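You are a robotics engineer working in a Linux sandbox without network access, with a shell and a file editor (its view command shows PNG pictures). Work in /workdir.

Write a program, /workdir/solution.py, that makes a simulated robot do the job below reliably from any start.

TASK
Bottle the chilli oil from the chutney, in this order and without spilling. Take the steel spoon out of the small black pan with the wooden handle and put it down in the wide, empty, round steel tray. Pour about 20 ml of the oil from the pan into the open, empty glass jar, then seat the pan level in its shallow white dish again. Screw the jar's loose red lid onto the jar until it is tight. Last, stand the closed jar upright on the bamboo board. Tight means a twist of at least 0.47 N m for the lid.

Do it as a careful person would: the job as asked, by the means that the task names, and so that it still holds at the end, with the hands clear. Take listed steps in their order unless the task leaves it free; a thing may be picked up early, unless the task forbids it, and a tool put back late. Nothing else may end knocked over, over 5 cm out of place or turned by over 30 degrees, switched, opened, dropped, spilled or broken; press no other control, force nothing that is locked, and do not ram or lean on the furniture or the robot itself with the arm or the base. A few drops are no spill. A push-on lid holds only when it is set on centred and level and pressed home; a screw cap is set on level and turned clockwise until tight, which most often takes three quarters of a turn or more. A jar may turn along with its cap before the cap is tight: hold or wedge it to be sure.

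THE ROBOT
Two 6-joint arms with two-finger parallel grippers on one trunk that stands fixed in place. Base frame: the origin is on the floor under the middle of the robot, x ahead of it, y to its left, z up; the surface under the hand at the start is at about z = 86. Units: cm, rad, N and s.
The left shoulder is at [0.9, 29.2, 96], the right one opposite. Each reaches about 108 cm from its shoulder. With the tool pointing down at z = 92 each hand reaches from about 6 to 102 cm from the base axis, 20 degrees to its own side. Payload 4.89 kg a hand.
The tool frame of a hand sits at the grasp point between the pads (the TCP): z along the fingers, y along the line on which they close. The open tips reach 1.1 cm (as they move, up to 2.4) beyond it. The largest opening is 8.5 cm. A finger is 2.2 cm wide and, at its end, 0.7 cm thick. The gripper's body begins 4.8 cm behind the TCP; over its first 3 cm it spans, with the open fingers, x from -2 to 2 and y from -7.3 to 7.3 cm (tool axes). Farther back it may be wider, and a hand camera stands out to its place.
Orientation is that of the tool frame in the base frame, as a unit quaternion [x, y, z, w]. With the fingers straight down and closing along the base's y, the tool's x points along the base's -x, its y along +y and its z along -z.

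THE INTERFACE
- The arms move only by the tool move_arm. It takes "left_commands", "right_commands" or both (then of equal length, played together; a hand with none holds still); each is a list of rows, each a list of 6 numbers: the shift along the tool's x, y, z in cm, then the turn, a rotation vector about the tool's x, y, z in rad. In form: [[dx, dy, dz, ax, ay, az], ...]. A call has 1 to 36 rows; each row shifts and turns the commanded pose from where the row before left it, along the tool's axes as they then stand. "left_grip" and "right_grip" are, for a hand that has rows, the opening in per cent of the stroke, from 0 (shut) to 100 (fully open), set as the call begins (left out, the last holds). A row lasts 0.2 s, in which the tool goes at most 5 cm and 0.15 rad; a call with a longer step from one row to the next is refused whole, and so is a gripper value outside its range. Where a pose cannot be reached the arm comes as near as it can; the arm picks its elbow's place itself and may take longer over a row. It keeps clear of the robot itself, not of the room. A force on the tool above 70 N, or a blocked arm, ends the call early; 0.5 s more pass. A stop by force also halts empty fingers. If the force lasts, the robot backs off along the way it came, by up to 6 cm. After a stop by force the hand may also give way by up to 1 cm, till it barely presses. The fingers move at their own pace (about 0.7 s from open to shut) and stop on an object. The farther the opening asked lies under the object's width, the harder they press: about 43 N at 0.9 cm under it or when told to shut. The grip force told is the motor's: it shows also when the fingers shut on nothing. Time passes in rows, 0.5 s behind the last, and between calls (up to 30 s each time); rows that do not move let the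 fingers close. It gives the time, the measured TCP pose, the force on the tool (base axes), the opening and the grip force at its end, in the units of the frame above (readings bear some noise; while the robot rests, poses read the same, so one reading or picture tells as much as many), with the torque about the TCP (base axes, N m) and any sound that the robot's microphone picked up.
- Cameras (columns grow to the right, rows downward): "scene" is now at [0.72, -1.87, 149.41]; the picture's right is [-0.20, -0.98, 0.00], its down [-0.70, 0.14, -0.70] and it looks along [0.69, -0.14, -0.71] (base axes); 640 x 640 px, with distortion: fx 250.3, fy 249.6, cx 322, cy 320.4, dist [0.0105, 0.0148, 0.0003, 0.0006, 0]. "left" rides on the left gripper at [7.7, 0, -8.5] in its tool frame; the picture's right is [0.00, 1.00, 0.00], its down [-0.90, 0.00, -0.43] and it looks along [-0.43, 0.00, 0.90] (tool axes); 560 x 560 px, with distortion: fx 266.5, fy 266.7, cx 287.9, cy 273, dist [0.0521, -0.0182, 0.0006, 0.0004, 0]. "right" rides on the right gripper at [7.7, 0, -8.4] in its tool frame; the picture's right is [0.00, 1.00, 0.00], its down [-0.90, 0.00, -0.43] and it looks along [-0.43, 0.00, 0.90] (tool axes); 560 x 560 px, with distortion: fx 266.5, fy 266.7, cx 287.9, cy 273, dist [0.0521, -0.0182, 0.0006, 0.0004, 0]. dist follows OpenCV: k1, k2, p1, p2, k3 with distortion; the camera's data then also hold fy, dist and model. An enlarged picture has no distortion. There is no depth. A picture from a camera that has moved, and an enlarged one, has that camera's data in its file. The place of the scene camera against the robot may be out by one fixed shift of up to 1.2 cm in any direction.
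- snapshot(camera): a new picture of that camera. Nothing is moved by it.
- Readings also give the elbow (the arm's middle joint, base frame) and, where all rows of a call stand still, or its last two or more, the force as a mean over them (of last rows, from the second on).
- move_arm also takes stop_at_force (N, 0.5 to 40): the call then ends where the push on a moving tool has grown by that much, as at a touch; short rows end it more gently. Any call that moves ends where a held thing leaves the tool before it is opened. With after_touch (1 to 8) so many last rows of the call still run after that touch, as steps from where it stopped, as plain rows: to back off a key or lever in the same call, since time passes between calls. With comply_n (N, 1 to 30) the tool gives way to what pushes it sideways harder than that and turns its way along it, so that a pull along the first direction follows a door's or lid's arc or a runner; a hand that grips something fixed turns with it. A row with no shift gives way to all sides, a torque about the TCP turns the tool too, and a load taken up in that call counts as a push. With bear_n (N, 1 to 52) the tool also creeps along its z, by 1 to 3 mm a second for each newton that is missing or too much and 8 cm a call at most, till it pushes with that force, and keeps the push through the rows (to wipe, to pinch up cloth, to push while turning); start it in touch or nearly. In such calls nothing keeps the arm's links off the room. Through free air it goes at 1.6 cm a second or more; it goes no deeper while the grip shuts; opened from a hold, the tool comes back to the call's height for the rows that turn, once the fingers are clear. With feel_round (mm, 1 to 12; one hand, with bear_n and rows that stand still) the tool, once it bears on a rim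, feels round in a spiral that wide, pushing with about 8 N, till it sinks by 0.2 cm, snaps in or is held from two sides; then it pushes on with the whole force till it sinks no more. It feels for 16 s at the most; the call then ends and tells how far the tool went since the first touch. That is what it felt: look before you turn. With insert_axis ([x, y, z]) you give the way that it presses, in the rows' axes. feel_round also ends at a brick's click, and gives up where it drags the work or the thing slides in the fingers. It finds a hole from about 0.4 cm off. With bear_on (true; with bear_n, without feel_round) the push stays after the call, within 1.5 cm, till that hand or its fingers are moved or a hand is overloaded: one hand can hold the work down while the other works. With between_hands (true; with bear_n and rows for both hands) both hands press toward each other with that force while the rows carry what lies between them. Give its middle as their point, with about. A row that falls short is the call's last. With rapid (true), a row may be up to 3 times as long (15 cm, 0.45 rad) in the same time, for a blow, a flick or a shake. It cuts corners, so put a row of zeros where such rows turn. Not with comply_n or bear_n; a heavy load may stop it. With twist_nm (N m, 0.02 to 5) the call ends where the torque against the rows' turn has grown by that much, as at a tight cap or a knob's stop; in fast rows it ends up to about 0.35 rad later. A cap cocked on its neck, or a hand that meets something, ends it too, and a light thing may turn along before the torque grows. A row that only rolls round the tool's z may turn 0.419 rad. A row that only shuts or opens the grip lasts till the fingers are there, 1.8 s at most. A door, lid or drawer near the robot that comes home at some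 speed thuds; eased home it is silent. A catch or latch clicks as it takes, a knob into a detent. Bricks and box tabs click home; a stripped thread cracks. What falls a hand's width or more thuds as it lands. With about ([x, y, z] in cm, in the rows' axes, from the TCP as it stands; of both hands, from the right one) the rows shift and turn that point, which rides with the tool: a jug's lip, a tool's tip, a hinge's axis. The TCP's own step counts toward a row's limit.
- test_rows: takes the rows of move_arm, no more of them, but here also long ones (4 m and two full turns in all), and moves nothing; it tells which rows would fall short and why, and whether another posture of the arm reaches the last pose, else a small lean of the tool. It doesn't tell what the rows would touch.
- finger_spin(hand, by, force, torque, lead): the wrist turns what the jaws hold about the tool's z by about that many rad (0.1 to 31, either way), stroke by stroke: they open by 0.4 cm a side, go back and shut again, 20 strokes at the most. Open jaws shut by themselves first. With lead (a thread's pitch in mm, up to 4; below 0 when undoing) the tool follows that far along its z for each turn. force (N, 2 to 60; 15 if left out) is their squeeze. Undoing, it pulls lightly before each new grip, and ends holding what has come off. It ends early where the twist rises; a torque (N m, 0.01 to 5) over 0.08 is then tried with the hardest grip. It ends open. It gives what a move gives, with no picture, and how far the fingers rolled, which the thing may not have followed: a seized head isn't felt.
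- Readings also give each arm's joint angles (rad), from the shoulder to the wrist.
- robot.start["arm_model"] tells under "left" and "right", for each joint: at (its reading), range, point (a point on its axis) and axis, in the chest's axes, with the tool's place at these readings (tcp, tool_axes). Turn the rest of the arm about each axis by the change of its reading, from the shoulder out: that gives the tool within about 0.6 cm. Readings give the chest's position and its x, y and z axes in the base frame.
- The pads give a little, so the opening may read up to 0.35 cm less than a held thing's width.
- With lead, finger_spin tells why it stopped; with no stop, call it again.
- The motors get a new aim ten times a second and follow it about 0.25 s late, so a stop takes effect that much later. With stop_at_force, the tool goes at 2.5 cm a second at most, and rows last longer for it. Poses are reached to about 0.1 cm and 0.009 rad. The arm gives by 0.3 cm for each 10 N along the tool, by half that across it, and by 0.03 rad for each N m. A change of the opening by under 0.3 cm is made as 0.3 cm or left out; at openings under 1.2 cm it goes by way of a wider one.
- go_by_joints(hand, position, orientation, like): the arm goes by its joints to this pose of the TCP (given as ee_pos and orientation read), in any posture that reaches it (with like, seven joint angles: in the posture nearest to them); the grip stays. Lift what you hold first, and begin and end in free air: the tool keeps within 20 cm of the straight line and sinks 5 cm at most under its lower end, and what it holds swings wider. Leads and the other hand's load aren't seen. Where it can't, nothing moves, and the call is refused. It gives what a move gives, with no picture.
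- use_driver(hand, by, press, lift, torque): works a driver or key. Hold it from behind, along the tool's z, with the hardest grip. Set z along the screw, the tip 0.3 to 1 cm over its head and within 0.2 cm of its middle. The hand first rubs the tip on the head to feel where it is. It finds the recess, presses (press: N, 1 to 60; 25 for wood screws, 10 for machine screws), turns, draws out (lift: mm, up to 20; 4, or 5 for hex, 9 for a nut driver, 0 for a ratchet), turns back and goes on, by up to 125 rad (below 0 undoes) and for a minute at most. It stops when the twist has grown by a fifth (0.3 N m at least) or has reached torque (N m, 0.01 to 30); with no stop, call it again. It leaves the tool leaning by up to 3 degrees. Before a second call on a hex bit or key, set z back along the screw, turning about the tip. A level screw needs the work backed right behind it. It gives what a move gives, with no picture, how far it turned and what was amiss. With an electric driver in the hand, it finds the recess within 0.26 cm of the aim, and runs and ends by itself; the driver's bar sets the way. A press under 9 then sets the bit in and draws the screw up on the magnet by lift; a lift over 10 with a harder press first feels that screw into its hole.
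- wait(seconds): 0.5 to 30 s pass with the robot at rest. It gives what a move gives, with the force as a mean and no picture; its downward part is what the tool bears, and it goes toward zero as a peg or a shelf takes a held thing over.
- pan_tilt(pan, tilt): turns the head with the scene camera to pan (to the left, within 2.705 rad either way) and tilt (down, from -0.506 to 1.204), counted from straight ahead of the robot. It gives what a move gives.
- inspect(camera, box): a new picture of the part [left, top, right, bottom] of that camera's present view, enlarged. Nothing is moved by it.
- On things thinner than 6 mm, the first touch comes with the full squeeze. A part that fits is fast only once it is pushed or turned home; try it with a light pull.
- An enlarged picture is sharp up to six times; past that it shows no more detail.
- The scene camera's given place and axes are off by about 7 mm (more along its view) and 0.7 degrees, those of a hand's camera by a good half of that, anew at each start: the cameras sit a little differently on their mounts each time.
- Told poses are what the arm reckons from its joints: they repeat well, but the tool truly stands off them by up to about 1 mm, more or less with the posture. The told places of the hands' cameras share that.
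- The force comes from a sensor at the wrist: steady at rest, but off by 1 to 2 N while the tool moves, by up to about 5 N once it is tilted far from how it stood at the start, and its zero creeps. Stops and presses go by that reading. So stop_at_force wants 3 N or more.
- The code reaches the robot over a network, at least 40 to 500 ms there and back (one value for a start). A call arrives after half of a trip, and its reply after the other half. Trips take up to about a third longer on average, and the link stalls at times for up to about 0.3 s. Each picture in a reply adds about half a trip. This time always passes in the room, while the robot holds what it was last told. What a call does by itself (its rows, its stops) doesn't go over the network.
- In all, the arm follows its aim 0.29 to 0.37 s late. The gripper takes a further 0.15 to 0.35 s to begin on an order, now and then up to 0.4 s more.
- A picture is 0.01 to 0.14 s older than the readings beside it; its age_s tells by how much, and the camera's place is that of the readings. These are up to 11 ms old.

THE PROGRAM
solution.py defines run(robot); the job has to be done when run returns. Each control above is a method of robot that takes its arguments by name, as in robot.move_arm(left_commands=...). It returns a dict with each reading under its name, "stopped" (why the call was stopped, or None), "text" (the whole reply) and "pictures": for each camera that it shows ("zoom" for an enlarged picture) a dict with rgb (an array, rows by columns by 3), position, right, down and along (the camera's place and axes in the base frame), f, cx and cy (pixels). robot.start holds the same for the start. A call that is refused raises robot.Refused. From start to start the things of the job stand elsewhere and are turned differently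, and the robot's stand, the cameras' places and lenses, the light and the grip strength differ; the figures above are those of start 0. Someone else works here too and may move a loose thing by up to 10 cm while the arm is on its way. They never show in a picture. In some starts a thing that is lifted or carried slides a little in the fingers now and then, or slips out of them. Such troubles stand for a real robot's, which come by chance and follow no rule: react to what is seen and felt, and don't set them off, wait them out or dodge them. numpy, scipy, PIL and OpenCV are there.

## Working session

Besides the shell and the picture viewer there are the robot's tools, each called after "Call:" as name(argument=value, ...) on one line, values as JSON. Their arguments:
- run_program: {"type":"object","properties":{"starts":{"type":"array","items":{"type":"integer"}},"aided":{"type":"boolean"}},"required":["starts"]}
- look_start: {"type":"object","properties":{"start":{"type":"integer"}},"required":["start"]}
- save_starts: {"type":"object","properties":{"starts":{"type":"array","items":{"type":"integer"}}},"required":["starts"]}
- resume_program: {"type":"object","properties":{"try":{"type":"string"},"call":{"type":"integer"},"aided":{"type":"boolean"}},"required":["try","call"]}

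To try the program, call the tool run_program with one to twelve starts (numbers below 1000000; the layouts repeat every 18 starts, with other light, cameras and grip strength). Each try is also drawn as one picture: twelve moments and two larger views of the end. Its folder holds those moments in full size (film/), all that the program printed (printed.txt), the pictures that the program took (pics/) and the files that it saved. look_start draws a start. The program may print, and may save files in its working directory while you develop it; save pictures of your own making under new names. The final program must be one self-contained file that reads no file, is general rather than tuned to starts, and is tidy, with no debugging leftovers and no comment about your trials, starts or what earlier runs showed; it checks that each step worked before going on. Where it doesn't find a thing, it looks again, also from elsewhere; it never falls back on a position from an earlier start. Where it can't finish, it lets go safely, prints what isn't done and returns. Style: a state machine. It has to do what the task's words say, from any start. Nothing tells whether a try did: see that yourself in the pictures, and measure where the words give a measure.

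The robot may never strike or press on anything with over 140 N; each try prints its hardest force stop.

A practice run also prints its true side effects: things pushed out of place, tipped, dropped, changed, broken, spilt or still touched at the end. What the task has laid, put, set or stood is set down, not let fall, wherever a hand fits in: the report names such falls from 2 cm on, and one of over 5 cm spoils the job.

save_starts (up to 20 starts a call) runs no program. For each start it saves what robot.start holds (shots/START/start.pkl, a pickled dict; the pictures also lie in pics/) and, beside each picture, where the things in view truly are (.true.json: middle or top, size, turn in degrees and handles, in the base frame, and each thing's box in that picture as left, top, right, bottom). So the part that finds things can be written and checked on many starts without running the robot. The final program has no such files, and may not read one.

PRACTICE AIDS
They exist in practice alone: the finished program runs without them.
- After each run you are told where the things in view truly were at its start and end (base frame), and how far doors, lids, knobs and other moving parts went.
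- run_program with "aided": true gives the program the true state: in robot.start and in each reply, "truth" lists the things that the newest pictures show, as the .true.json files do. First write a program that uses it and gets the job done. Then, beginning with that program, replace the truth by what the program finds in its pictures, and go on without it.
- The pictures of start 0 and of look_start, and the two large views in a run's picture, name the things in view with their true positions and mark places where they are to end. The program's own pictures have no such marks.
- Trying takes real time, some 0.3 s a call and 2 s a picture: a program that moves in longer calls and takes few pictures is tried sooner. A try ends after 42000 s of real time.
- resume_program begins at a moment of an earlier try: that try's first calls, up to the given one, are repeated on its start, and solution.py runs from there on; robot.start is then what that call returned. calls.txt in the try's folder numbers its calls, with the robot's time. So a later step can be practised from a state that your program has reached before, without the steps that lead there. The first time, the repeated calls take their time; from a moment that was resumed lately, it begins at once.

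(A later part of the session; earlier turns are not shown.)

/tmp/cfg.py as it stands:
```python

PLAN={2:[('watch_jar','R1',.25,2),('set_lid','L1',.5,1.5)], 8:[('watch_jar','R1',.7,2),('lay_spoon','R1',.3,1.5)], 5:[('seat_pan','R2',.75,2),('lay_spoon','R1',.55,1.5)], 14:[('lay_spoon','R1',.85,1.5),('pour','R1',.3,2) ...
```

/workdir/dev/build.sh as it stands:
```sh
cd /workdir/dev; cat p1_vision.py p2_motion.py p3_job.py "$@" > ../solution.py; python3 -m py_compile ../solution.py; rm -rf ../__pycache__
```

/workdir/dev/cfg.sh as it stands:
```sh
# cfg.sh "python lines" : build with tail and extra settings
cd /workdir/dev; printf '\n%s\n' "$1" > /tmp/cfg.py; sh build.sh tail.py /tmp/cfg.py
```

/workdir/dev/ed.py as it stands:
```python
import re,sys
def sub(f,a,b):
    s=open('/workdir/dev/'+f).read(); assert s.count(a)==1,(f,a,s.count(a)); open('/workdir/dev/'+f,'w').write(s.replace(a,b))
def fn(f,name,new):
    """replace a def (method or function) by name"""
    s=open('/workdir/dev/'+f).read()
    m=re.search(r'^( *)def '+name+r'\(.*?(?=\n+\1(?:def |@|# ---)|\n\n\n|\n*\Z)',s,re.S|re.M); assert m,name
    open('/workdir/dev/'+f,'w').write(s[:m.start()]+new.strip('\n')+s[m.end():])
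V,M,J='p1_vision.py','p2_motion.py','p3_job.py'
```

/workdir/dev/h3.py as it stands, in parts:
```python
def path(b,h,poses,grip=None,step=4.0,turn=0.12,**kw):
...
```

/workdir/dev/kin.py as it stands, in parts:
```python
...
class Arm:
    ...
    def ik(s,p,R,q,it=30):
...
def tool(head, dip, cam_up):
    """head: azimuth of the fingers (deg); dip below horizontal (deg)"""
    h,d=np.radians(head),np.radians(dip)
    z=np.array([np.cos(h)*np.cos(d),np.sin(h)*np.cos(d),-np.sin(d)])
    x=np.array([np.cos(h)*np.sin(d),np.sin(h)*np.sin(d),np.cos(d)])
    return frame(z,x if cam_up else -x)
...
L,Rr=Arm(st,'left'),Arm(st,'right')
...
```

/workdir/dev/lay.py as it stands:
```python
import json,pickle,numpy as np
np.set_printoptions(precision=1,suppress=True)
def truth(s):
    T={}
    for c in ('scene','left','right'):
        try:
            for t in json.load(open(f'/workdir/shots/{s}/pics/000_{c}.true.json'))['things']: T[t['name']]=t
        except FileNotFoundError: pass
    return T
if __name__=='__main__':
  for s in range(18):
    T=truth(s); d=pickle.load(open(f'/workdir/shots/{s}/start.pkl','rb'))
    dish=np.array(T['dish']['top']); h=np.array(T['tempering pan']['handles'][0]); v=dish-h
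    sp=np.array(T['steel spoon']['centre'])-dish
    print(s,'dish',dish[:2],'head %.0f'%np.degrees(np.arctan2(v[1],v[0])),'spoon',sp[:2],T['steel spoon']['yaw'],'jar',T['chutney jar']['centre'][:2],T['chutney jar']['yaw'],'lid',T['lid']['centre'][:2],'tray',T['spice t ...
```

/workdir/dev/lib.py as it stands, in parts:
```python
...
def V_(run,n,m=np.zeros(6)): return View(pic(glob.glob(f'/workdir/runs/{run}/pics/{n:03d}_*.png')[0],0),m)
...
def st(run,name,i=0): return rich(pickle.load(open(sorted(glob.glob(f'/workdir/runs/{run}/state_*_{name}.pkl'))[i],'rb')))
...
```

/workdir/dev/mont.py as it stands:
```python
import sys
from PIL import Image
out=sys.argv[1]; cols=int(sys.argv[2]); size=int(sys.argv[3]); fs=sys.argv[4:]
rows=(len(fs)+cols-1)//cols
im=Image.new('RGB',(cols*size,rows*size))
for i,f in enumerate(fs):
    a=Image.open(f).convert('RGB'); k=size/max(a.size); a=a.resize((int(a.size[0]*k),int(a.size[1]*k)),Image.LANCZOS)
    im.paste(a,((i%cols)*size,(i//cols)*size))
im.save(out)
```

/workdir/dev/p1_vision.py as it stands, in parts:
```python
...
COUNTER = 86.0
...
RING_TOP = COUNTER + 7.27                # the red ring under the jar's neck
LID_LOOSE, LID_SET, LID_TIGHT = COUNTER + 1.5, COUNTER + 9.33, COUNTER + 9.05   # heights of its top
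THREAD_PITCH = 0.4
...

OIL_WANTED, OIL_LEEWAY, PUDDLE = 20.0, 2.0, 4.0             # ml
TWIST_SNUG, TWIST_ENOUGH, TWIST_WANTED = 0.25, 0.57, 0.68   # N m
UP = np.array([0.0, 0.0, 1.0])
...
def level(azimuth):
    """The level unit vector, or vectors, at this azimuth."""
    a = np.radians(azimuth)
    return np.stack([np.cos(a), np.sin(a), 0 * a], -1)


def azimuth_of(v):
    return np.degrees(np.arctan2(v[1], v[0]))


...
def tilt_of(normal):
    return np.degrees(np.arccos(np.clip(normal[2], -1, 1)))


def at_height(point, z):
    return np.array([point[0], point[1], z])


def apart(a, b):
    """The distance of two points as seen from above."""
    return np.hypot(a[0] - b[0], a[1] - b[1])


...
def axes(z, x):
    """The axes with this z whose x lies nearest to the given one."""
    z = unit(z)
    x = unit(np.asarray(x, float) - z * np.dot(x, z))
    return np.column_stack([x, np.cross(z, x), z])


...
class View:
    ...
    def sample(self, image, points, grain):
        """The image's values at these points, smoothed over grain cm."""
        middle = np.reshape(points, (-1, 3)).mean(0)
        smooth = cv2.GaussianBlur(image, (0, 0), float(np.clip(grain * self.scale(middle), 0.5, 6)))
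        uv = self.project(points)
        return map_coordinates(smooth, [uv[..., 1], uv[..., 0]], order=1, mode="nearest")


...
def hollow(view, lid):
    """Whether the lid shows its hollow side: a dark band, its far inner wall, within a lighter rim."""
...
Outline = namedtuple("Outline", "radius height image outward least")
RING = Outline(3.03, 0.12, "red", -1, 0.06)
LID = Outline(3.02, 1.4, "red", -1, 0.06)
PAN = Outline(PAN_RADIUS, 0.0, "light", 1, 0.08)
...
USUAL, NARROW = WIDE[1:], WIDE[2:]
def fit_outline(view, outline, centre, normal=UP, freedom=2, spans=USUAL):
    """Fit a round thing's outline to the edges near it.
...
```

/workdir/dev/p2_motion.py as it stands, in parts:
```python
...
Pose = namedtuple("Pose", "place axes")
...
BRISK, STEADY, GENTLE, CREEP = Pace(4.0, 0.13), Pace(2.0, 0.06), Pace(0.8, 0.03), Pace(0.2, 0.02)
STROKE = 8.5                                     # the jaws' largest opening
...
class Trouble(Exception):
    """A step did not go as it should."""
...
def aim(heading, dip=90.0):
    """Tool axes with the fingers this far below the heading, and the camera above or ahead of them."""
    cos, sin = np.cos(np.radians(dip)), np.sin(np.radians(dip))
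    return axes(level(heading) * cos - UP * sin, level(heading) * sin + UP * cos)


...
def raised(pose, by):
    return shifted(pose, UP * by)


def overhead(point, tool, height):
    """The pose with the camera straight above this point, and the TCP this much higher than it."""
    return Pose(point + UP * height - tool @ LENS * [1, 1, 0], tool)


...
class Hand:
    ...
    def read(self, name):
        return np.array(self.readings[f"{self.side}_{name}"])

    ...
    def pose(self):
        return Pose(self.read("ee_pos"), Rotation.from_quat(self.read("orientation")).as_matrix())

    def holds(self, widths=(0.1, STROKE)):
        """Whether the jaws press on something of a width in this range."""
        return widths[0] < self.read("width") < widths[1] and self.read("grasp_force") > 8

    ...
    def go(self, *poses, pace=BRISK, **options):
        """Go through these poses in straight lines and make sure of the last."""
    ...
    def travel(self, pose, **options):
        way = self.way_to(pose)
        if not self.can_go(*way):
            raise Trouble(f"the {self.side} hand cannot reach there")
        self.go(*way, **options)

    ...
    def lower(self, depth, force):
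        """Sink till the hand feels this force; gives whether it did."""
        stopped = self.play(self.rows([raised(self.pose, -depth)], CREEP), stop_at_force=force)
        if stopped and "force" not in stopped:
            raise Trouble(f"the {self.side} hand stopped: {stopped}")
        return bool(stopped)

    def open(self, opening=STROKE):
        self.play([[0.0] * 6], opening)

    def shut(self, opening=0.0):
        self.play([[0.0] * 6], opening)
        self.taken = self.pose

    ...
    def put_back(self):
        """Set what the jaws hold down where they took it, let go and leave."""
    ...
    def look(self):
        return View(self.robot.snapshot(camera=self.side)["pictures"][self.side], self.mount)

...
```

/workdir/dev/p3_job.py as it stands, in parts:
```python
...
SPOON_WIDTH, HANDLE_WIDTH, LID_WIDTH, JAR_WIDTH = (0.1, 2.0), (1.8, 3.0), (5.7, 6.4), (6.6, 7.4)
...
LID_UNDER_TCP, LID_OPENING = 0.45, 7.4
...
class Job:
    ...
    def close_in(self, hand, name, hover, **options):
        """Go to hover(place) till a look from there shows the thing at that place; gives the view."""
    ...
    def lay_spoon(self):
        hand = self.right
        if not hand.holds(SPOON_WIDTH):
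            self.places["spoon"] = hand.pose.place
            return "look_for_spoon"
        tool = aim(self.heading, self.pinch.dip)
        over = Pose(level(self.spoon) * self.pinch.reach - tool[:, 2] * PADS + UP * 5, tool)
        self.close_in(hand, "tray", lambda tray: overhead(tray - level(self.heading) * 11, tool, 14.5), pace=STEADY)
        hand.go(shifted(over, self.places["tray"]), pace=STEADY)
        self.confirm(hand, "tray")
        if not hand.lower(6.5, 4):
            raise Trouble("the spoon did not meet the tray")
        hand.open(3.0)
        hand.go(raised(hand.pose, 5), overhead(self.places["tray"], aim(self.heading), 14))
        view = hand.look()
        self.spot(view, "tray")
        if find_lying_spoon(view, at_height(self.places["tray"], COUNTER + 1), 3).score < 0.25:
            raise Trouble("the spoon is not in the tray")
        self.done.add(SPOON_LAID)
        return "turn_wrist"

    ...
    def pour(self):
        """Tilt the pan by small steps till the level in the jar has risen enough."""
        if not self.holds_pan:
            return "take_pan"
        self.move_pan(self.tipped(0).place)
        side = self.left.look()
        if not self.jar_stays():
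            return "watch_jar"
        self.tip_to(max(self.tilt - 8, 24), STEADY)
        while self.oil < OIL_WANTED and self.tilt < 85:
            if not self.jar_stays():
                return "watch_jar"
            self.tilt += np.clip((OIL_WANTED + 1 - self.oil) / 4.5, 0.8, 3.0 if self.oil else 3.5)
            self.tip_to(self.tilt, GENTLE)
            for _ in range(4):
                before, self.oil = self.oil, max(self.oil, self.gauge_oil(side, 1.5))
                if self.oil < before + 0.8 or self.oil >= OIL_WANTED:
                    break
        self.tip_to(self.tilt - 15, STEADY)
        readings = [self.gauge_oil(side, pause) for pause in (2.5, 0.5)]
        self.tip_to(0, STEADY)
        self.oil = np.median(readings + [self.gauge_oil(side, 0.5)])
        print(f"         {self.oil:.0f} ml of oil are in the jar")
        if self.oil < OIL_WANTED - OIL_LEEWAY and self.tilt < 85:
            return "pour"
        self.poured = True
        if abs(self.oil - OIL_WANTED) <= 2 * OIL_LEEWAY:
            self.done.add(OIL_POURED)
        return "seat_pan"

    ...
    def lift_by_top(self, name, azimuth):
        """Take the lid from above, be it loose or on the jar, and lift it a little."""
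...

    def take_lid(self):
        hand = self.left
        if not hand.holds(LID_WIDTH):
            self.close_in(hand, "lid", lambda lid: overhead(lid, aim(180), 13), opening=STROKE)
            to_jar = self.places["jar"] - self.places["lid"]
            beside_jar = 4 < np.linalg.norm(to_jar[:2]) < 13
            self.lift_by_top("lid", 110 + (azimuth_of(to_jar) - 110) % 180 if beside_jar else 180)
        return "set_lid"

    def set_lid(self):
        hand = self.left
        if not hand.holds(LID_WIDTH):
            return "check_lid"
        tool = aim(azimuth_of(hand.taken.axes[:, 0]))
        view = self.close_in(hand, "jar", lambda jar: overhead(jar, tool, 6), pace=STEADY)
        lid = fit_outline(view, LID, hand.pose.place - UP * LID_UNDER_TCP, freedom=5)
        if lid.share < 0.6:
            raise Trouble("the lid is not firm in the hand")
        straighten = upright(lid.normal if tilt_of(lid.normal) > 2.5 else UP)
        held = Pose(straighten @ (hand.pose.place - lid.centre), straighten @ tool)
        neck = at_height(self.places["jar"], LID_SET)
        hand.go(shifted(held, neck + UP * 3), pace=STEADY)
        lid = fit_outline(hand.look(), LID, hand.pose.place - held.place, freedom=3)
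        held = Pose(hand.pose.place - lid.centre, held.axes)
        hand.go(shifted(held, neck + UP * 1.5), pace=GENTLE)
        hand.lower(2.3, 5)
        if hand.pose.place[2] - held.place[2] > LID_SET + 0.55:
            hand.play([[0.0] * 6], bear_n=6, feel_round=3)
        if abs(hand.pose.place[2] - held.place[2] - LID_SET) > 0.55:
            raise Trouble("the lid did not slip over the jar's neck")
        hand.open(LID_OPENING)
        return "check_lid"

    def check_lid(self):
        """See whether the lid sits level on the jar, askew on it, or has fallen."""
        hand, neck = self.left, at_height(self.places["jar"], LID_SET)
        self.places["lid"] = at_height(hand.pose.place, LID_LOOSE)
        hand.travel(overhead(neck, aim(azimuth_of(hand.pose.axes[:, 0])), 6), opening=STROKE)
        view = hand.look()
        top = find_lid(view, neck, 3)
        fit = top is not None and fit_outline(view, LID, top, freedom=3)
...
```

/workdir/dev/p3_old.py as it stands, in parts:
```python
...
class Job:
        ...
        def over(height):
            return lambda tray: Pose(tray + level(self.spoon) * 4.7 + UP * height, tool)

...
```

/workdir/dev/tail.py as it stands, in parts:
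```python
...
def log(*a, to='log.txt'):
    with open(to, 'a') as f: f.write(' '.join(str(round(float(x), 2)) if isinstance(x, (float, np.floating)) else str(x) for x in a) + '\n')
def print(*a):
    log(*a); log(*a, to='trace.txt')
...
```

```bash
cd /workdir/dev && cat > /tmp/t.py <<'EOF'
exec(open('/workdir/dev/lib.py').read())
m=st('025_start2','take_lid')['hands']['left']['mount']
for n,p in (250,[52,22]),(254,[52,22]),(257,[52,22]),(259,[52,22]),(277,[53,16.8]),(280,[53,16.8]),(284,[53,16.8]),(286,[53,16.8]):
    v=V_('025_start2',n,m); fit=fit_outline(v,LID,np.r_[p,LID_LOOSE]); fit=fit_outline(v,LID,fit.centre,UP,3,NARROW)
    print(n,fit.centre,fit.share,round(hollow(v,fit.centre),2))
EOF
python /tmp/t.py; sed -n 1,80p kin.py | cut -c1-200
```

```text
250 [52.  22.  87.6] 1.0 0.01
254 [52.  21.9 87.6] 1.0 0.0
257 [52.  22.  87.6] 1.0 0.01
259 [51.9 22.  87.5] 1.0 0.0
277 [53.  16.8 87.6] 0.9833333333333333 0.89
280 [52.9 16.8 87.7] 1.0 0.68
284 [52.9 16.9 87.7] 1.0 0.71
286 [52.8 16.9 87.5] 0.9916666666666667 0.63
from base import *
class Arm:
    def __init__(s, start, h):
        m = start['arm_model'][h]; k=[0,1,3,4,5,6]
        s.at=np.array(m['at'])[k]; s.rng=np.array(m['range'])[k]
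        c=np.array(start['chest position'])
        s.pt=np.array(m['point'])[k]+c; s.ax=np.array([unit(a) for a in np.array(m['axis'])[k]])
        s.tcp=np.array(m['tcp'])+c; s.R=Rot.from_matrix(np.array(m['tool_axes']).T).as_matrix()
    def fk(s,q):
        R=np.eye(3); t=np.zeros(3); P=[];A=[]
        for i in range(6):
            P.append(R@s.pt[i]+t); A.append(R@s.ax[i])
            Q=rotv(s.ax[i]*(q[i]-s.at[i])); t=t+R@(s.pt[i]-Q@s.pt[i]); R=R@Q
        return R@s.tcp+t, R@s.R, np.array(P), np.array(A)
    def ik(s,p,R,q,it=30):
        q=np.array(q,float)
        for _ in range(it):
            p0,R0,P,A=s.fk(q)
            e=np.r_[p-p0,20*Rot.from_matrix(R@R0.T).as_rotvec()]
            if np.linalg.norm(e)<0.01: return q,True
            J=np.vstack([np.cross(A,p0-P).T,20*A.T])
            d=np.linalg.solve(J.T@J+0.05*np.eye(6),J.T@e)
            q=q+d*min(1,0.4/np.abs(d).max())
        return q,False
    def all_ik(s,p,R,n=40):
        rng=np.random.default_rng(0); out=[]
        for i in range(n):
            q,ok=s.ik(p,R,rng.uniform(s.rng[:,0],s.rng[:,1]),60)
            if not ok: continue
            mid=s.rng.mean(1); q=(q-mid+np.pi)%(2*np.pi)-np.pi+mid
            if (q<s.rng[:,0]).any() or (q>s.rng[:,1]).any(): continue
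            if not any(np.abs(q-o).max()<0.05 for o in out): out.append(q)
        return out
def tool(head, dip, cam_up):
    """head: azimuth of the fingers (deg); dip below horizontal (deg)"""
    h,d=np.radians(head),np.radians(dip)
    z=np.array([np.cos(h)*np.cos(d),np.sin(h)*np.cos(d),-np.sin(d)])
    x=np.array([np.cos(h)*np.sin(d),np.sin(h)*np.sin(d),np.cos(d)])
    return frame(z,x if cam_up else -x)
st=pickle.load(open('/workdir/shots/0/start.pkl','rb'))
L,Rr=Arm(st,'left'),Arm(st,'right')
def show(a,p,R,label=''):
    print(label,p)
    for q in a.all_ik(np.array(p,float),R):
        _,_,P,A=a.fk(q); print('    q',np.degrees(q).round(),'elbow',P[2].round(),'w1',P[3].round(),'w2',P[4].round())
if __name__=='__main__':
    for a in (L,Rr):
        _,_,P,A=a.fk(np.zeros(6)); print(P,A,a.fk(np.zeros(6))[:2])
    show(Rr,[71,-5.8,93.5],tool(28,45,1),'handle up')
    show(Rr,[71,-5.8,93.5],tool(28,60,0),'handle camback')
    show(Rr,[88.5,-5,96],tool(6,55,1),'spoon')
    show(Rr,[88.5,-5,96],tool(6,55,0),'spoon')
    for hd in (-30,-60,-90,-110):
        show(L,[55,0,90],tool(hd,15,1),f'jar {hd}')
```

```bash
cd /workdir/dev && cat > /tmp/t.py <<'EOF'
import sys; sys.path.insert(0,'/workdir/dev')
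from kin import *
print(np.degrees(L.rng).round())
for p in [47,17,88.5],[57,27,88.5]:
  for hd in range(60,301,20):
    q,ok=L.ik(np.array(p,float),tool(180,90,1),L.at,80)
    for h in np.linspace(180,hd,8): q,ok=L.ik(np.array(p,float),tool(h,90,1),q)
    out=[]
    for end in 35,125:
        r=q.copy(); good=True
        for d in np.linspace(90,end,12):
            r,ok=L.ik(np.array(p,float),tool(hd,d,1),r); good&=ok and (r>L.rng[:,0]).all() and (r<L.rng[:,1]).all()
        out.append(f'{good!s:5} {np.degrees(r).round()}')
    print(p[:2],hd,*out)
EOF
python /tmp/t.py
```

```text
[[-170.  170.]
 [ -95.  112.]
 [   2.  164.]
 [ -66.  273.]
 [-170.  170.]
 [-175.  175.]]
[47, 17] 60 True  [ 39.  23. 119. 129. 144. -75.] True  [  -1.   12.  119.  112.   60. -126.]
[47, 17] 80 True  [ 37.  27. 105.  99. 137. -49.] True  [  -3.    8.  128.  127.   56. -105.]
[47, 17] 100 True  [ 33.  32.  94.  81. 127. -32.] True  [ -3.   5. 137. 147.  55. -82.]
[47, 17] 120 True  [ 28.  36.  85.  71. 116. -20.] True  [ -1.   5. 143. 167.  60. -56.]
[47, 17] 140 True  [ 22.  38.  81.  65. 104. -10.] True  [  5.   7. 146. 183.  71. -30.]
[47, 17] 160 True  [17. 38. 81. 64. 93. -2.] True  [ 13.   9. 145. 189.  86.  -6.]
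[47, 17] 180 True  [11. 36. 85. 66. 81.  6.] True  [ 21.  11. 142. 186. 102.  18.]
[47, 17] 200 True  [ 5. 32. 92. 72. 70. 15.] True  [ 28.  12. 136. 174. 115.  42.]
[47, 17] 220 True  [ -1.  26. 103.  80.  59.  25.] True  [ 31.  14. 129. 156. 123.  67.]
[47, 17] 240 True  [ -6.  19. 115.  94.  49.  38.] True  [ 32.  16. 121. 135. 125.  92.]
[47, 17] 260 True  [-10.  13. 129. 115.  40.  57.] True  [ 31.  19. 112. 117. 122. 115.]
[47, 17] 280 True  [-12.  10. 142. 149.  35.  86.] True  [ 28.  22. 104. 103. 117. 134.]
[47, 17] 300 True  [-11.  17. 152. 194.  39. 122.] True  [ 25.  24.  99.  93. 109. 150.]
[57, 27] 60 True  [  23.   27.  120.  157.  144. -102.] True  [ -10.   22.  104.  102.   64. -136.]
[57, 27] 80 True  [ 23.  28. 107. 118. 143. -68.] True  [ -13.   17.  114.  116.   58. -118.]
[57, 27] 100 True  [ 20.  33.  93.  91. 135. -44.] True  [-14.  13. 123. 134.  55. -95.]
[57, 27] 120 True  [ 17.  39.  81.  74. 124. -28.] True  [-14.  12. 131. 154.  57. -70.]
[57, 27] 140 True  [ 12.  43.  73.  64. 113. -17.] True  [-11.  12. 136. 172.  64. -45.]
[57, 27] 160 True  [  7.  45.  69.  59. 101.  -8.] True  [ -5.  13. 138. 184.  76. -21.]
[57, 27] 180 True  [ 1. 44. 70. 59. 89.  1.] True  [  2.  15. 137. 187.  91.   2.]
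[57, 27] 200 True  [-4. 41. 76. 63. 77.  9.] True  [  9.  16. 133. 181. 106.  25.]
[57, 27] 220 True  [-10.  36.  85.  70.  66.  19.] True  [ 14.  18. 127. 167. 118.  48.]
[57, 27] 240 True  [-15.  30.  97.  82.  54.  30.] True  [ 16.  19. 119. 148. 124.  74.]
[57, 27] 260 True  [-19.  23. 111.  99.  44.  46.] True  [ 17.  22. 110. 127. 125.  98.]
[57, 27] 280 True  [-22.  17. 126. 127.  37.  70.] True  [ 15.  25. 101. 110. 121. 120.]
[57, 27] 300 True  [-22.  18. 138. 168.  36. 104.] True  [ 13.  28.  94.  96. 115. 139.]
```

```bash
cd /workdir/dev && cat > /tmp/e.py <<'EOF'
import sys; sys.path.insert(0,'/workdir/dev')
from ed import *
fn(V,'hollow','''
def shows_hollow(view, lid):
    """Whether the lid has its hollow side up: its far inner wall then is a dark band within the rim."""
    bearings = azimuth_of(lid - view.place) + np.arange(-60, 61, 5)
    face = lid + np.arange(0.5, 3.01, 0.05)[:, None, None] * level(bearings)
    shade = np.log(np.median(view.sample(view.rgb[..., 0], face, 0.02), axis=1) + 25)
    either_side = np.minimum(np.maximum.accumulate(shade), np.maximum.accumulate(shade[::-1])[::-1])
    return (either_side - shade).max() > 0.25
''')
sub(V,'''LID_LOOSE, LID_SET, LID_TIGHT = COUNTER + 1.5, COUNTER + 9.33, COUNTER + 9.05   # heights of its top''',
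'''LID_RADIUS, LID_HEIGHT = 3.02, 1.5
LID_LOOSE, LID_SET, LID_TIGHT = COUNTER + LID_HEIGHT, COUNTER + 9.33, COUNTER + 9.05   # heights of its top''')
sub(V,'LID = Outline(3.02, 1.4,','LID = Outline(LID_RADIUS, 1.4,')
sub(V,'OIL_WANTED, OIL_LEEWAY, PUDDLE = 20.0, 2.0, 4.0             # ml','OIL_WANTED, OIL_ENOUGH, PUDDLE = 20.0, 18.5, 4.0            # ml')
sub(J,'while self.oil < OIL_WANTED and self.tilt < 85:','while self.oil < OIL_ENOUGH and self.tilt < 85:')
sub(J,'if self.oil < before + 0.8 or self.oil >= OIL_WANTED:','if self.oil < before + 0.8 or self.oil >= OIL_ENOUGH:')
sub(J,'if self.oil < OIL_WANTED - OIL_LEEWAY and self.tilt < 85:','if self.oil < OIL_ENOUGH - 0.5 and self.tilt < 85:')
sub(J,'if abs(self.oil - OIL_WANTED) <= 2 * OIL_LEEWAY:','if abs(self.oil - OIL_WANTED) <= 4:')
sub(J,'''        self.close_in(hand, "tray", lambda tray: overhead(tray - level(self.heading) * 11, tool, 14.5), pace=STEADY)
''','''        back = level(self.heading) * (90 - self.pinch.dip) / 4
        self.close_in(hand, "tray", lambda tray: overhead(tray - back, tool, 14.5), pace=STEADY)
''')
fn(J,'take_lid','''
    def take_lid(self):
        hand = self.left
        if not hand.holds(LID_WIDTH):
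            self.close_in(hand, "lid", lambda lid: overhead(lid, aim(180), 13), opening=STROKE)
            self.places.setdefault("lid's home", self.places["lid"])
            to_jar = self.places["jar"] - self.places["lid"]
            beside_jar = 4 < np.linalg.norm(to_jar[:2]) < 13
            self.lift_by_top("lid", 110 + (azimuth_of(to_jar) - 110) % 180 if beside_jar else 180)
        return "turn_lid_over" if shows_hollow(hand.look(), hand.pose.place - UP * LID_UNDER_TCP) else "set_lid"

    def set_down_lid(self):
        if not self.left.lower(1.8, 4):
            raise Trouble("the lid did not meet the counter")
        self.left.open(LID_OPENING)

    def tip_lid(self, face, heading, rise):
        """Take the lid between the open jaws by the middle of this face; set it down a quarter turn farther."""
        hand = self.left
        before, after = (Pose(face - tool[:, 2] * 1.15, tool) for tool in (aim(heading, 35), aim(heading, 125)))
        hand.go(raised(hand.pose, 1), raised(before, 1), pace=STEADY)
        hand.go(before, pace=GENTLE, stop_at_force=6)
        hand.shut()
        hand.go(raised(before, 3), raised(after, 3), raised(after, rise + 1), pace=STEADY)
        self.set_down_lid()

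    def turn_lid_over(self):
        """Bring an upturned lid to where it first lay, stand it on its edge there and tip it on over."""
        hand, jar = self.left, self.places["jar"]
        if not hand.holds(LID_WIDTH) or tilt_of(-hand.pose.axes[:, 2]) > 10:
            self.places["lid"] = at_height(hand.pose.place, LID_LOOSE)
            hand.put_back()
            return "take_lid"
        away = azimuth_of(self.places["lid's home"] - jar)
        spot = at_height(jar + level(away) * max(apart(self.places["lid's home"], jar), 14), LID_LOOSE)
        heading, rise = 100 + (away - 10) % 180, LID_RADIUS - LID_HEIGHT
        hand.travel(Pose(spot + UP * (LID_UNDER_TCP + 1), aim(heading)), pace=STEADY)
        self.set_down_lid()
        self.tip_lid(spot, heading, rise)
        self.tip_lid(spot + UP * rise - level(heading) * LID_HEIGHT, heading, -rise)
        self.places["lid"] = spot
        return "take_lid"
''')
EOF
python /tmp/e.py && ls ../runs/025_start2/*.pkl ../runs/025_start8/*.pkl ../runs/025_start14/*.pkl | tr '\n' ' ' | sed 's/..\/runs\///g' && sh cfg.sh "RESUME=('025_start5/state_076','lay_spoon'); STOP='turn_wrist'"
```

```text
025_start14/state_000_survey.pkl 025_start14/state_007_calibrate_left.pkl 025_start14/state_029_calibrate_right.pkl 025_start14/state_046_take_spoon.pkl 025_start14/state_063_lay_spoon.pkl 025_start14/state_068_lay_spoon.pkl 025_start14/state_069_look_for_spoon.pkl 025_start14/state_073_pick_up_spoon.pkl 025_start14/state_083_lay_spoon.pkl 025_start14/state_096_lay_spoon.pkl 025_start14/state_109_lay_spoon.pkl 025_start14/state_122_lay_spoon.pkl 025_start2/state_000_survey.pkl 025_start2/state_007_calibrate_left.pkl 025_start2/state_029_calibrate_right.pkl 025_start2/state_046_take_spoon.pkl 025_start2/state_062_lay_spoon.pkl 025_start2/state_075_turn_wrist.pkl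 025_start2/state_079_take_pan.pkl 025_start2/state_093_watch_jar.pkl 025_start2/state_100_watch_jar.pkl 025_start2/state_101_take_pan.pkl 025_start2/state_104_take_pan.pkl 025_start2/state_122_watch_jar.pkl 025_start2/state_132_pour.pkl 025_start2/state_197_seat_pan.pkl 025_start2/state_206_check_pan.pkl 025_start2/state_212_choose_stand.pkl 025_start2/state_216_take_lid.pkl 025_start2/state_231_set_lid.pkl 025_start2/state_236_set_lid.pkl 025_start2/state_237_check_lid.pkl 025_start2/state_241_take_lid.pkl 025_start2/state_256_set_lid.pkl 025_start2/state_265_set_lid.pkl 025_start2/state_274_set_lid.pkl 025_start2/state_283_set_lid.pkl 025_start8/state_000_survey.pkl 025_start8/state_007_calibrate_left.pkl 025_start8/state_026_calibrate_right.pkl 025_start8/state_043_take_spoon.pkl 025_start8/state_059_lay_spoon.pkl 025_start8/state_064_lay_spoon.pkl 025_start8/state_065_look_for_spoon.pkl 025_start8/state_069_pick_up_spoon.pkl 025_start8/state_079_lay_spoon.pkl 025_start8/state_082_lay_spoon.pkl 025_start8/state_083_look_for_spoon.pkl 025_start8/state_087_pick_up_spoon.pkl 025_start8/state_097_lay_spoon.pkl 025_start8/state_107_lay_spoon.pkl 
```

Call:
resume_program(try="025_start5", call=76)

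```text
start 5: the program ran to its end; ended at 145 s after 11 calls; force stops 0; side effects: none; picture: runs/026_start5/film.png
truly, at the start (base frame, cm): steel spoon middle [82.7, -5.1, 93.0], turned -84.0 degrees; spice tin lid middle [46.3, -28.5, 86.8], turned 123.0 degrees; tempering pan middle [76.2, -1.9, 91.7], turned -90.0 degrees; chutney jar middle [40.7, 18.1, 90.4], turned 110.0 degrees; dish top [82.4, 0.3, 88.6], turned -90.0 degrees; bamboo board middle [81.3, 3.5, 86.9], turned -94.0 degrees; lid middle [52.0, 22.0, 86.7], turned -90.0 degrees; garlic clove middle [68.2, 39.2, 87.0], turned -142.0 degrees; garlic clove middle [71.4, 37.3, 87.0], turned -90.0 degrees; garlic clove middle [68.8, 42.9, 87.0], turned 126.0 degrees; small steel plate middle [71.0, 40.5, 86.8], turned -90.0 degrees; garlic clove middle [74.0, 39.9, 87.0], turned 2.0 degrees; garlic clove middle [72.5, 43.0, 87.0], turned 94.0 degrees
truly, at the end (base frame, cm): steel spoon middle [46.3, -28.7, 87.1], turned -83.0 degrees; spice tin lid middle [46.3, -28.5, 86.8], turned 123.0 degrees; tempering pan middle [76.2, -1.9, 91.7], turned -90.0 degrees; chutney jar middle [40.7, 18.1, 90.4], turned 110.0 degrees; bamboo board middle [81.3, 3.5, 86.9], turned -94.0 degrees; rock salt cup middle [70.3, -41.5, 88.2], turned -90.0 degrees; lid middle [52.0, 22.0, 86.7], turned -90.0 degrees; round spice tin middle [76.0, -41.5, 88.6], turned -90.0 degrees; garlic clove middle [68.2, 39.2, 87.0], turned -142.0 degrees
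```

```bash
cd /workdir/dev && cat ../runs/026_start5/log.txt && sh cfg.sh "RESUME=('025_start2/state_241','take_lid'); STOP='hold_jar'" && tail -2 ../solution.py
```

```text
  125 s  lay_spoon
  145 s  turn_wrist
Not done: about 20 ml of oil in the jar; pan level in its dish; lid tight; jar on the board

RESUME=('025_start2/state_241','take_lid'); STOP='hold_jar'
```

Call:
resume_program(try="025_start2", call=241)

```text
start 2: the program ran to its end; ended at 403 s after 70 calls; force stops 0; side effects: chutney jar/cap is still touched; picture: runs/027_start2/film.png
truly, at the start (base frame, cm): steel spoon middle [82.7, -5.1, 93.0], turned -84.0 degrees; spice tin lid middle [45.6, -28.0, 86.8], turned 83.0 degrees; tempering pan middle [76.2, -1.9, 91.7], turned -90.0 degrees; chutney jar middle [56.1, -10.1, 90.4], turned 21.0 degrees; dish top [82.4, 0.3, 88.6], turned -90.0 degrees; bamboo board middle [81.3, 3.5, 86.9], turned -94.0 degrees; lid middle [52.0, 22.0, 86.7], turned -90.0 degrees
truly, at the end (base frame, cm): steel spoon middle [45.9, -27.9, 87.1], turned -81.0 degrees; spice tin lid middle [45.6, -28.0, 86.8], turned 83.0 degrees; tempering pan middle [76.3, -1.8, 91.7], turned -91.0 degrees; chutney jar middle [56.1, -10.1, 90.4], turned 21.0 degrees; dish top [82.4, 0.4, 88.6], turned -90.0 degrees; bamboo board middle [81.3, 3.5, 86.9], turned -94.0 degrees; lid middle [35.4, 41.2, 117.3], turned 98.0 degrees; rock salt cup middle [70.3, -41.5, 88.2], turned -90.0 degrees; turmeric cup middle [74.2, -36.1, 88.2], turned -90.0 degrees; round spice tin middle [76.0, -41.5, 88.6], turned -90.0 degrees; split gram cup middle [74.2, -46.9, 88.2], turned -90.0 degrees; chilli flakes cup middle [80.6, -38.2, 88.2], turned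 -90.0 degrees; cumin seeds cup middle [80.6, -44.9, 88.2], turned -90.0 degrees; garlic clove middle [68.2, 39.2, 87.0], turned -142.0 degrees
truly, parts that move: small burner knob turns from 0 (shut) to 160 (open) degrees: 0 at the start, 0 to 0 on the way, 0 at the end; right counter cupboard door turns from 0 (shut) to 94 (open) degrees: 0 at the start, 0 to 0 on the way, 0 at the end; top left counter drawer slides from 0 (shut) to 705 (open) mm: 0 at the start, 0 to 0 on the way, 0 at the end
```

```bash
cd /workdir/runs && grep -v places 027_start2/trace.txt | cut -c1-190 | tail -70
```

```text
  300 s  take_lid
       245 304.2 L 7 [ 64.31   9.58 100.55] F [0.1 0.2 0.1] Tz 0.01 w 8.51 0.0 
       fit_outline lid 2 [52.94 16.83 87.5 ] d [ 0.28 -0.17  0.  ] tilt 0.0 share 0.97
       fit_outline lid 3 [52.98 16.77 87.65] d [ 0.04 -0.06  0.15] tilt 0.0 share 0.97
       248 306.3 L 5 [ 60.66  16.7  100.65] F [ 0.2 -0.3  0.3] Tz 0.03 w 8.51 0.0 
       fit_outline lid 2 [52.92 16.85 87.65] d [ 0.19 -0.43  0.  ] tilt 0.0 share 1.0
       fit_outline lid 3 [52.93 16.84 87.76] d [ 0.01 -0.    0.11] tilt 0.0 share 1.0
       251 307.6 L 1 [60.64 16.91 99.7 ] F [ 0.  -0.3  0.5] Tz 0.02 w 8.51 0.1 
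       fit_outline lid 2 [52.95 16.82 87.76] d [ 0.27 -0.27  0.  ] tilt 0.0 share 1.0
       fit_outline lid 3 [52.95 16.82 87.75] d [-0.  0. -0.] tilt 0.0 share 1.0
       253 309.4 L 4 [52.92 16.79 91.31] F [0.1 0.  0.2] Tz 0.03 w 8.51 0.1 
       fit_outline lid 2 [52.77 16.83 87.75] d [0.33 0.01 0.  ] tilt 0.0 share 0.49
       fit_outline lid 3 [52.85 16.82 87.49] d [ 0.08 -0.01 -0.26] tilt 0.0 share 0.97
       255 311.8 L 5 [52.9  16.86 88.  ] F [ 0.4 -0.3  0.3] Tz 0.03 w 8.51 0.0 
       256 313.9 L 1 [52.9  16.86 88.02] F [-0.8 -0.2  4.9] Tz 0.05 w 6.05 43.2 
       257 315.5 L 4 [52.85 16.89 90.38] F [ 0.1 -0.1 -0.3] Tz 0.01 w 6.05 43.7 
  316 s  turn_lid_over
       261 318.8 L 3 [52.89 16.8  88.95] F [ 0.1 -0.1  0.3] Tz 0.02 w 6.05 43.4 
       262 320.8 L 9 [52.92 16.78 88.01] F [0.2 0.1 0.8] Tz 0.02 w 6.05 43.2 stopped in row 7 (left hand): the force on the tool changed by as much as w
       263 322.2 L 1 [52.91 16.78 88.01] F [0.2 0.  0.5] Tz 0.02 w 7.41 0.1 
       264 326.5 L 18 [53.89 16.9  89.23] F [1.5 0.3 1.4] Tz 0.06 w 7.43 0.1 
       265 327.7 L 2 [53.86 17.03 88.1 ] F [ 1.6 -0.1  1.7] Tz -0.01 w 7.41 0.0 
       266 329.9 L 1 [53.85 17.01 88.1 ] F [1.5 0.  1.9] Tz 0.0 w 6.0 43.3 
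       267 336.6 L 30 [52.27 16.75 90.95] F [-0.7  0.2  0.8] Tz -0.04 w 6.0 43.3 
       268 338.6 L 9 [52.27 16.73 89.98] F [-0.6 -0.3  1.2] Tz 0.0 w 6.0 42.3 stopped in row 7 (left hand): the force on the tool changed by as much as w
       269 340.0 L 1 [52.26 16.73 89.98] F [-0.9  0.   0.7] Tz -0.02 w 7.41 0.1 
       270 346.3 L 28 [55.33 17.12 90.71] F [1.6 0.1 1.5] Tz 0.02 w 7.41 0.0 
       271 347.5 L 2 [55.36 17.12 89.65] F [1.9 0.3 1.3] Tz 0.04 w 7.41 0.0 
       272 349.4 L 1 [55.35 17.11 89.68] F [1.5 0.1 1.7] Tz 0.01 w 0.0 33.2 
       273 356.4 L 31 [53.76 16.96 89.44] F [-1.1 -0.2  1. ] Tz -0.01 w 0.0 33.8 
       274 358.1 L 9 [53.73 16.96 88.86] F [-0.7 -0.1  1.7] Tz -0.02 w 0.0 33.6 stopped in row 5 (left hand): the force on the tool changed by as much as w
       275 363.8 L 1 [53.72 16.98 88.88] F [-0.8 -0.3  0.7] Tz 0.0 w 7.36 0.0 
  364 s  take_lid
       278 368.3 L 10 [ 60.67  16.83 100.44] F [ 0.  -0.1  0.7] Tz 0.02 w 8.92 0.0 
       fit_outline lid 2 [66.49 19.83 87.5 ] d [ 0.81 -0.76  0.  ] tilt 0.0 share 0.16
       fit_outline lid 3 [66.25 20.   88.04] d [-0.24  0.16  0.54] tilt 0.0 share 0.16
         the lid is not in sight
  368 s  take_lid
       281 371.8 L 12 [ 36.    39.92 118.09] F [ 0.4 -0.4 -0.1] Tz 0.01 w 8.92 0.0 
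       283 372.9 R 1 [ 54.97 -31.99 111.97] F [ 0.6 -0.5  2.5] Tz 0.06 w 4.67 0.1 
         found no lid
  373 s  take_lid
       292 383.1 L 12 [ 60.58  16.74 100.64] F [0.2 0.  0.2] Tz 0.02 w 8.88 0.1 
       fit_outline lid 2 [66.74 20.52 87.5 ] d [ 1.07 -0.07  0.  ] tilt 0.0 share 0.17
       fit_outline lid 3 [66.7  20.43 87.52] d [-0.04 -0.09  0.02] tilt 0.0 share 0.19
         the lid is not in sight
  383 s  take_lid
       295 386.7 L 12 [ 35.9   40.01 117.88] F [ 0.1 -0.3 -0.4] Tz 0.0 w 8.88 0.0 
       297 387.7 R 1 [ 55.02 -32.02 112.01] F [ 0.4 -0.8  2.3] Tz 0.09 w 4.67 0.1 
         found no lid
  388 s  take_lid
       306 398.1 L 12 [ 60.72  16.99 100.41] F [ 0.5 -0.1  0.4] Tz 0.02 w 8.92 0.1 
       fit_outline lid 2 [66.36 19.97 87.5 ] d [ 0.94 -0.62  0.  ] tilt 0.0 share 0.19
       fit_outline lid 3 [66.48 19.99 87.26] d [ 0.12  0.01 -0.24] tilt 0.0 share 0.18
         the lid is not in sight
       309 401.6 L 12 [ 35.97  40.   117.93] F [ 0.4 -0.2 -0.1] Tz 0.02 w 8.92 0.1 
       311 402.7 R 1 [ 55.02 -32.03 112.03] F [ 0.  -0.4  2.6] Tz 0.04 w 4.67 0.1 
Not done: lid tight; jar on the board
```

```bash
cd /workdir/dev && ls ../runs/027_start2/film ../runs/027_start2/pics | tr '\n' ' '; R=../runs/027_start2; python mont.py /tmp/m.png 3 520 $(ls $R/film/*.png | sed -n '4,8p') $(ls $R/pics/*_left.png | sed -n '7p')
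```

```text
../runs/027_start2/film: 00_0s.png 01_29s.png 02_58s.png 03_86s.png 04_117s.png 05_149s.png 06_174s.png 07_221s.png 08_275s.png 09_346s.png 10_378s.png 11_403s.png  ../runs/027_start2/pics: 274_left.json 274_left.png 279_left.json 279_left.png 283_left.json 283_left.png 286_left.json 286_left.png 288_left.json 288_left.png 292_left.json 292_left.png 316_left.json 316_left.png 322_scene.json 322_scene.png 324_scene.json 324_scene.png 326_scene.json 326_scene.png 330_left.json 330_left.png 336_scene.json 336_scene.png 338_scene.json 338_scene.png 340_scene.json 340_scene.png 344_left.json 344_left.png 
```

View /tmp/m.png

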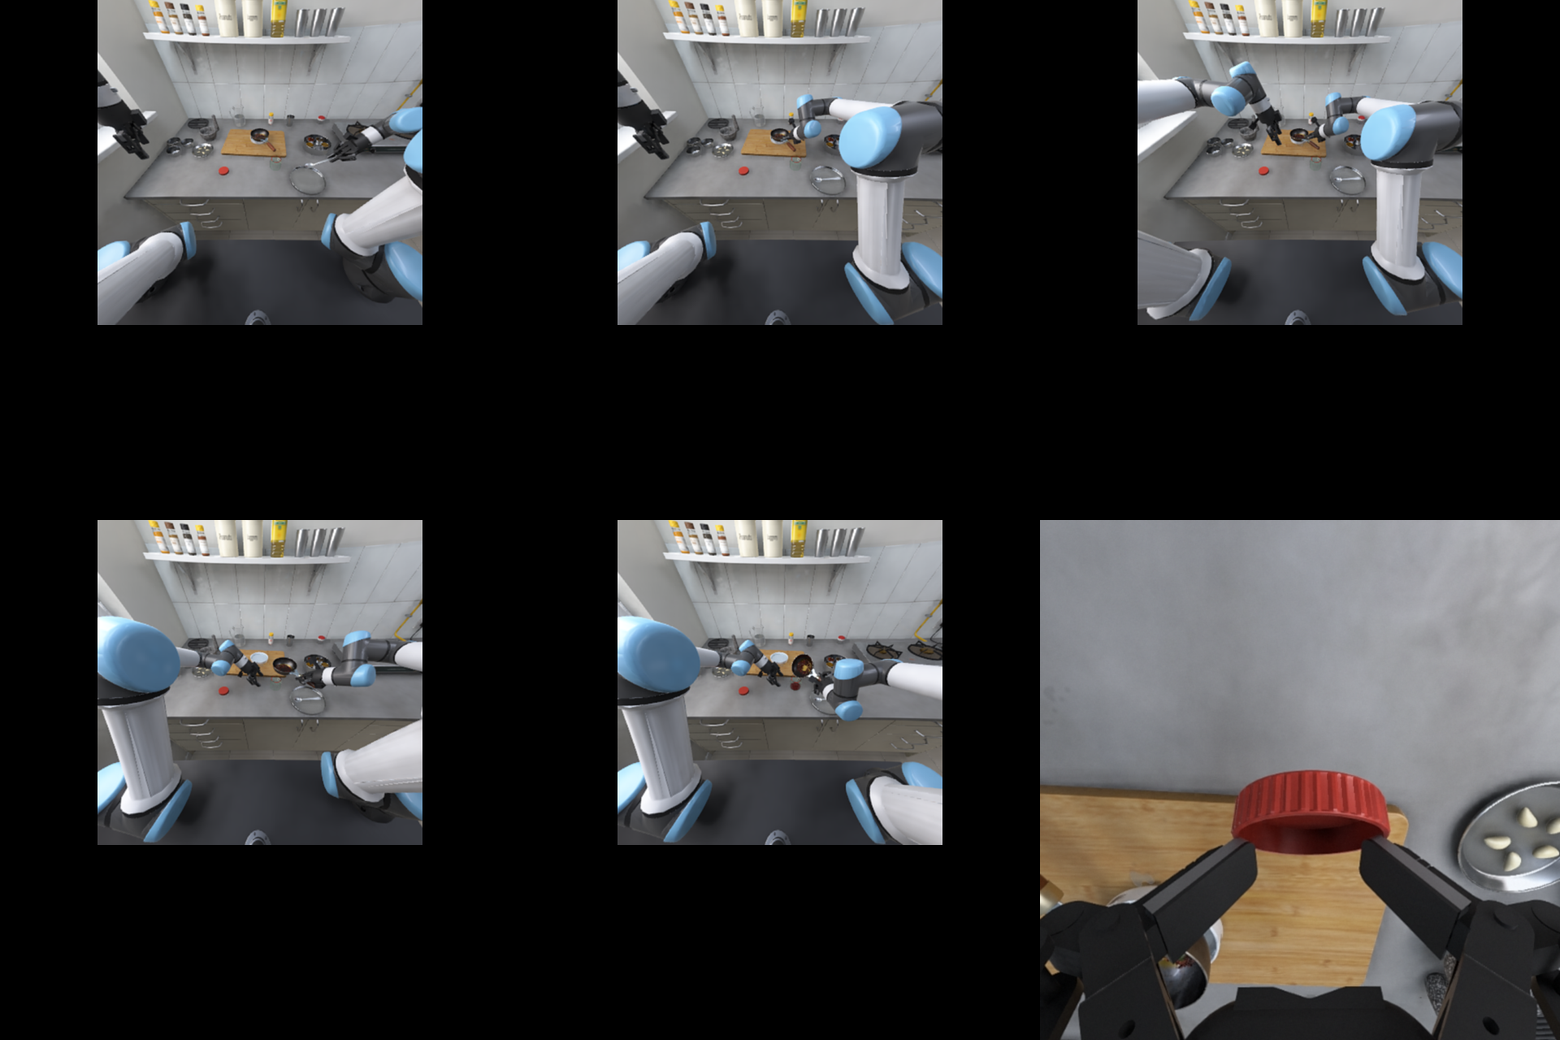

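```bash
cd /workdir/dev && sed -n '264,272p' ../runs/027_start2/calls.txt | cut -c1-150; ls ../runs/027_start2/*.pkl; sh cfg.sh "
def run(robot):
    job = restored(robot, glob.glob('/workdir/runs/027_start2/state_*_turn_lid_over*')[0]); h = job.left
    job.robot.state='x'
    h.look(); h.open(STROKE); h.look(); h.call('wait', seconds=3); h.look()
    hd = azimuth_of(h.pose.axes[:,0]); p = h.pose
    h.go(raised(p, 5), pace=STEADY); h.look()
    h.go(Pose(p.place + UP*5 - level(hd)*4, aim(hd, 35)), pace=STEADY); h.look()
"
```

```text
264 326.5 s move_arm
265 327.7 s move_arm
266 329.9 s move_arm
267 336.6 s move_arm
268 338.6 s move_arm
269 340.0 s move_arm
270 346.3 s move_arm
271 347.5 s move_arm
272 349.4 s move_arm
../runs/027_start2/state_242_take_lid.pkl
../runs/027_start2/state_258_turn_lid_over.pkl
../runs/027_start2/state_275_take_lid.pkl
../runs/027_start2/state_289_take_lid.pkl
../runs/027_start2/state_303_take_lid.pkl
```

Call:
resume_program(try="027_start2", call=268)

```text
start 2: the program ran to its end; ended at 353 s after 10 calls; force stops 0; side effects: none; picture: runs/028_start2/film.png
truly, at the start (base frame, cm): steel spoon middle [82.7, -5.1, 93.0], turned -84.0 degrees; spice tin lid middle [45.6, -28.0, 86.8], turned 83.0 degrees; tempering pan middle [76.2, -1.9, 91.7], turned -90.0 degrees; chutney jar middle [56.1, -10.1, 90.4], turned 21.0 degrees; dish top [82.4, 0.3, 88.6], turned -90.0 degrees; bamboo board middle [81.3, 3.5, 86.9], turned -94.0 degrees; lid middle [52.0, 22.0, 86.7], turned -90.0 degrees
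truly, at the end (base frame, cm): steel spoon middle [45.9, -27.9, 87.1], turned -81.0 degrees; spice tin lid middle [45.6, -28.0, 86.8], turned 83.0 degrees; tempering pan middle [76.3, -1.8, 91.7], turned -91.0 degrees; chutney jar middle [56.1, -10.1, 90.4], turned 21.0 degrees; dish top [82.4, 0.4, 88.6], turned -90.0 degrees; bamboo board middle [81.3, 3.5, 86.9], turned -94.0 degrees; lid middle [56.2, 17.5, 86.7], turned -175.0 degrees; garlic clove middle [68.2, 39.2, 87.0], turned -142.0 degrees; garlic clove middle [71.4, 37.3, 87.0], turned -90.0 degrees; small steel plate middle [71.0, 40.5, 86.8], turned -90.0 degrees; garlic clove middle [68.8, 42.9, 87.0], turned 126.0 degrees; rock salt cup middle [70.3, -41.5, 88.2], turned -90.0 degrees; turmeric cup middle [74.2, -36.1, 88.2], turned -90.0 degrees; flowered dish middle [82.4, 0.4, 89.2], turned -90.0 degrees; top left counter drawer middle [70.3, 38.9, 74.1], slid to 0.0 (shut 0.0, open 70.5); round spice tin middle [76.0, -41.5, 88.6], turned -90.0 degrees
truly, parts that move: top left counter drawer slides from 0 (shut) to 705 (open) mm: 0 at the start, 0 to 0 on the way, 0 at the end; second left counter drawer slides from 0 (shut) to 705 (open) mm: 0 at the start, 0 to 0 on the way, 0 at the end
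```

```bash
cd /workdir/dev && python mont.py /tmp/m.png 3 500 $(ls ../runs/028_start2/pics/*_left.png | head -3)
```

```text
(no output)
```

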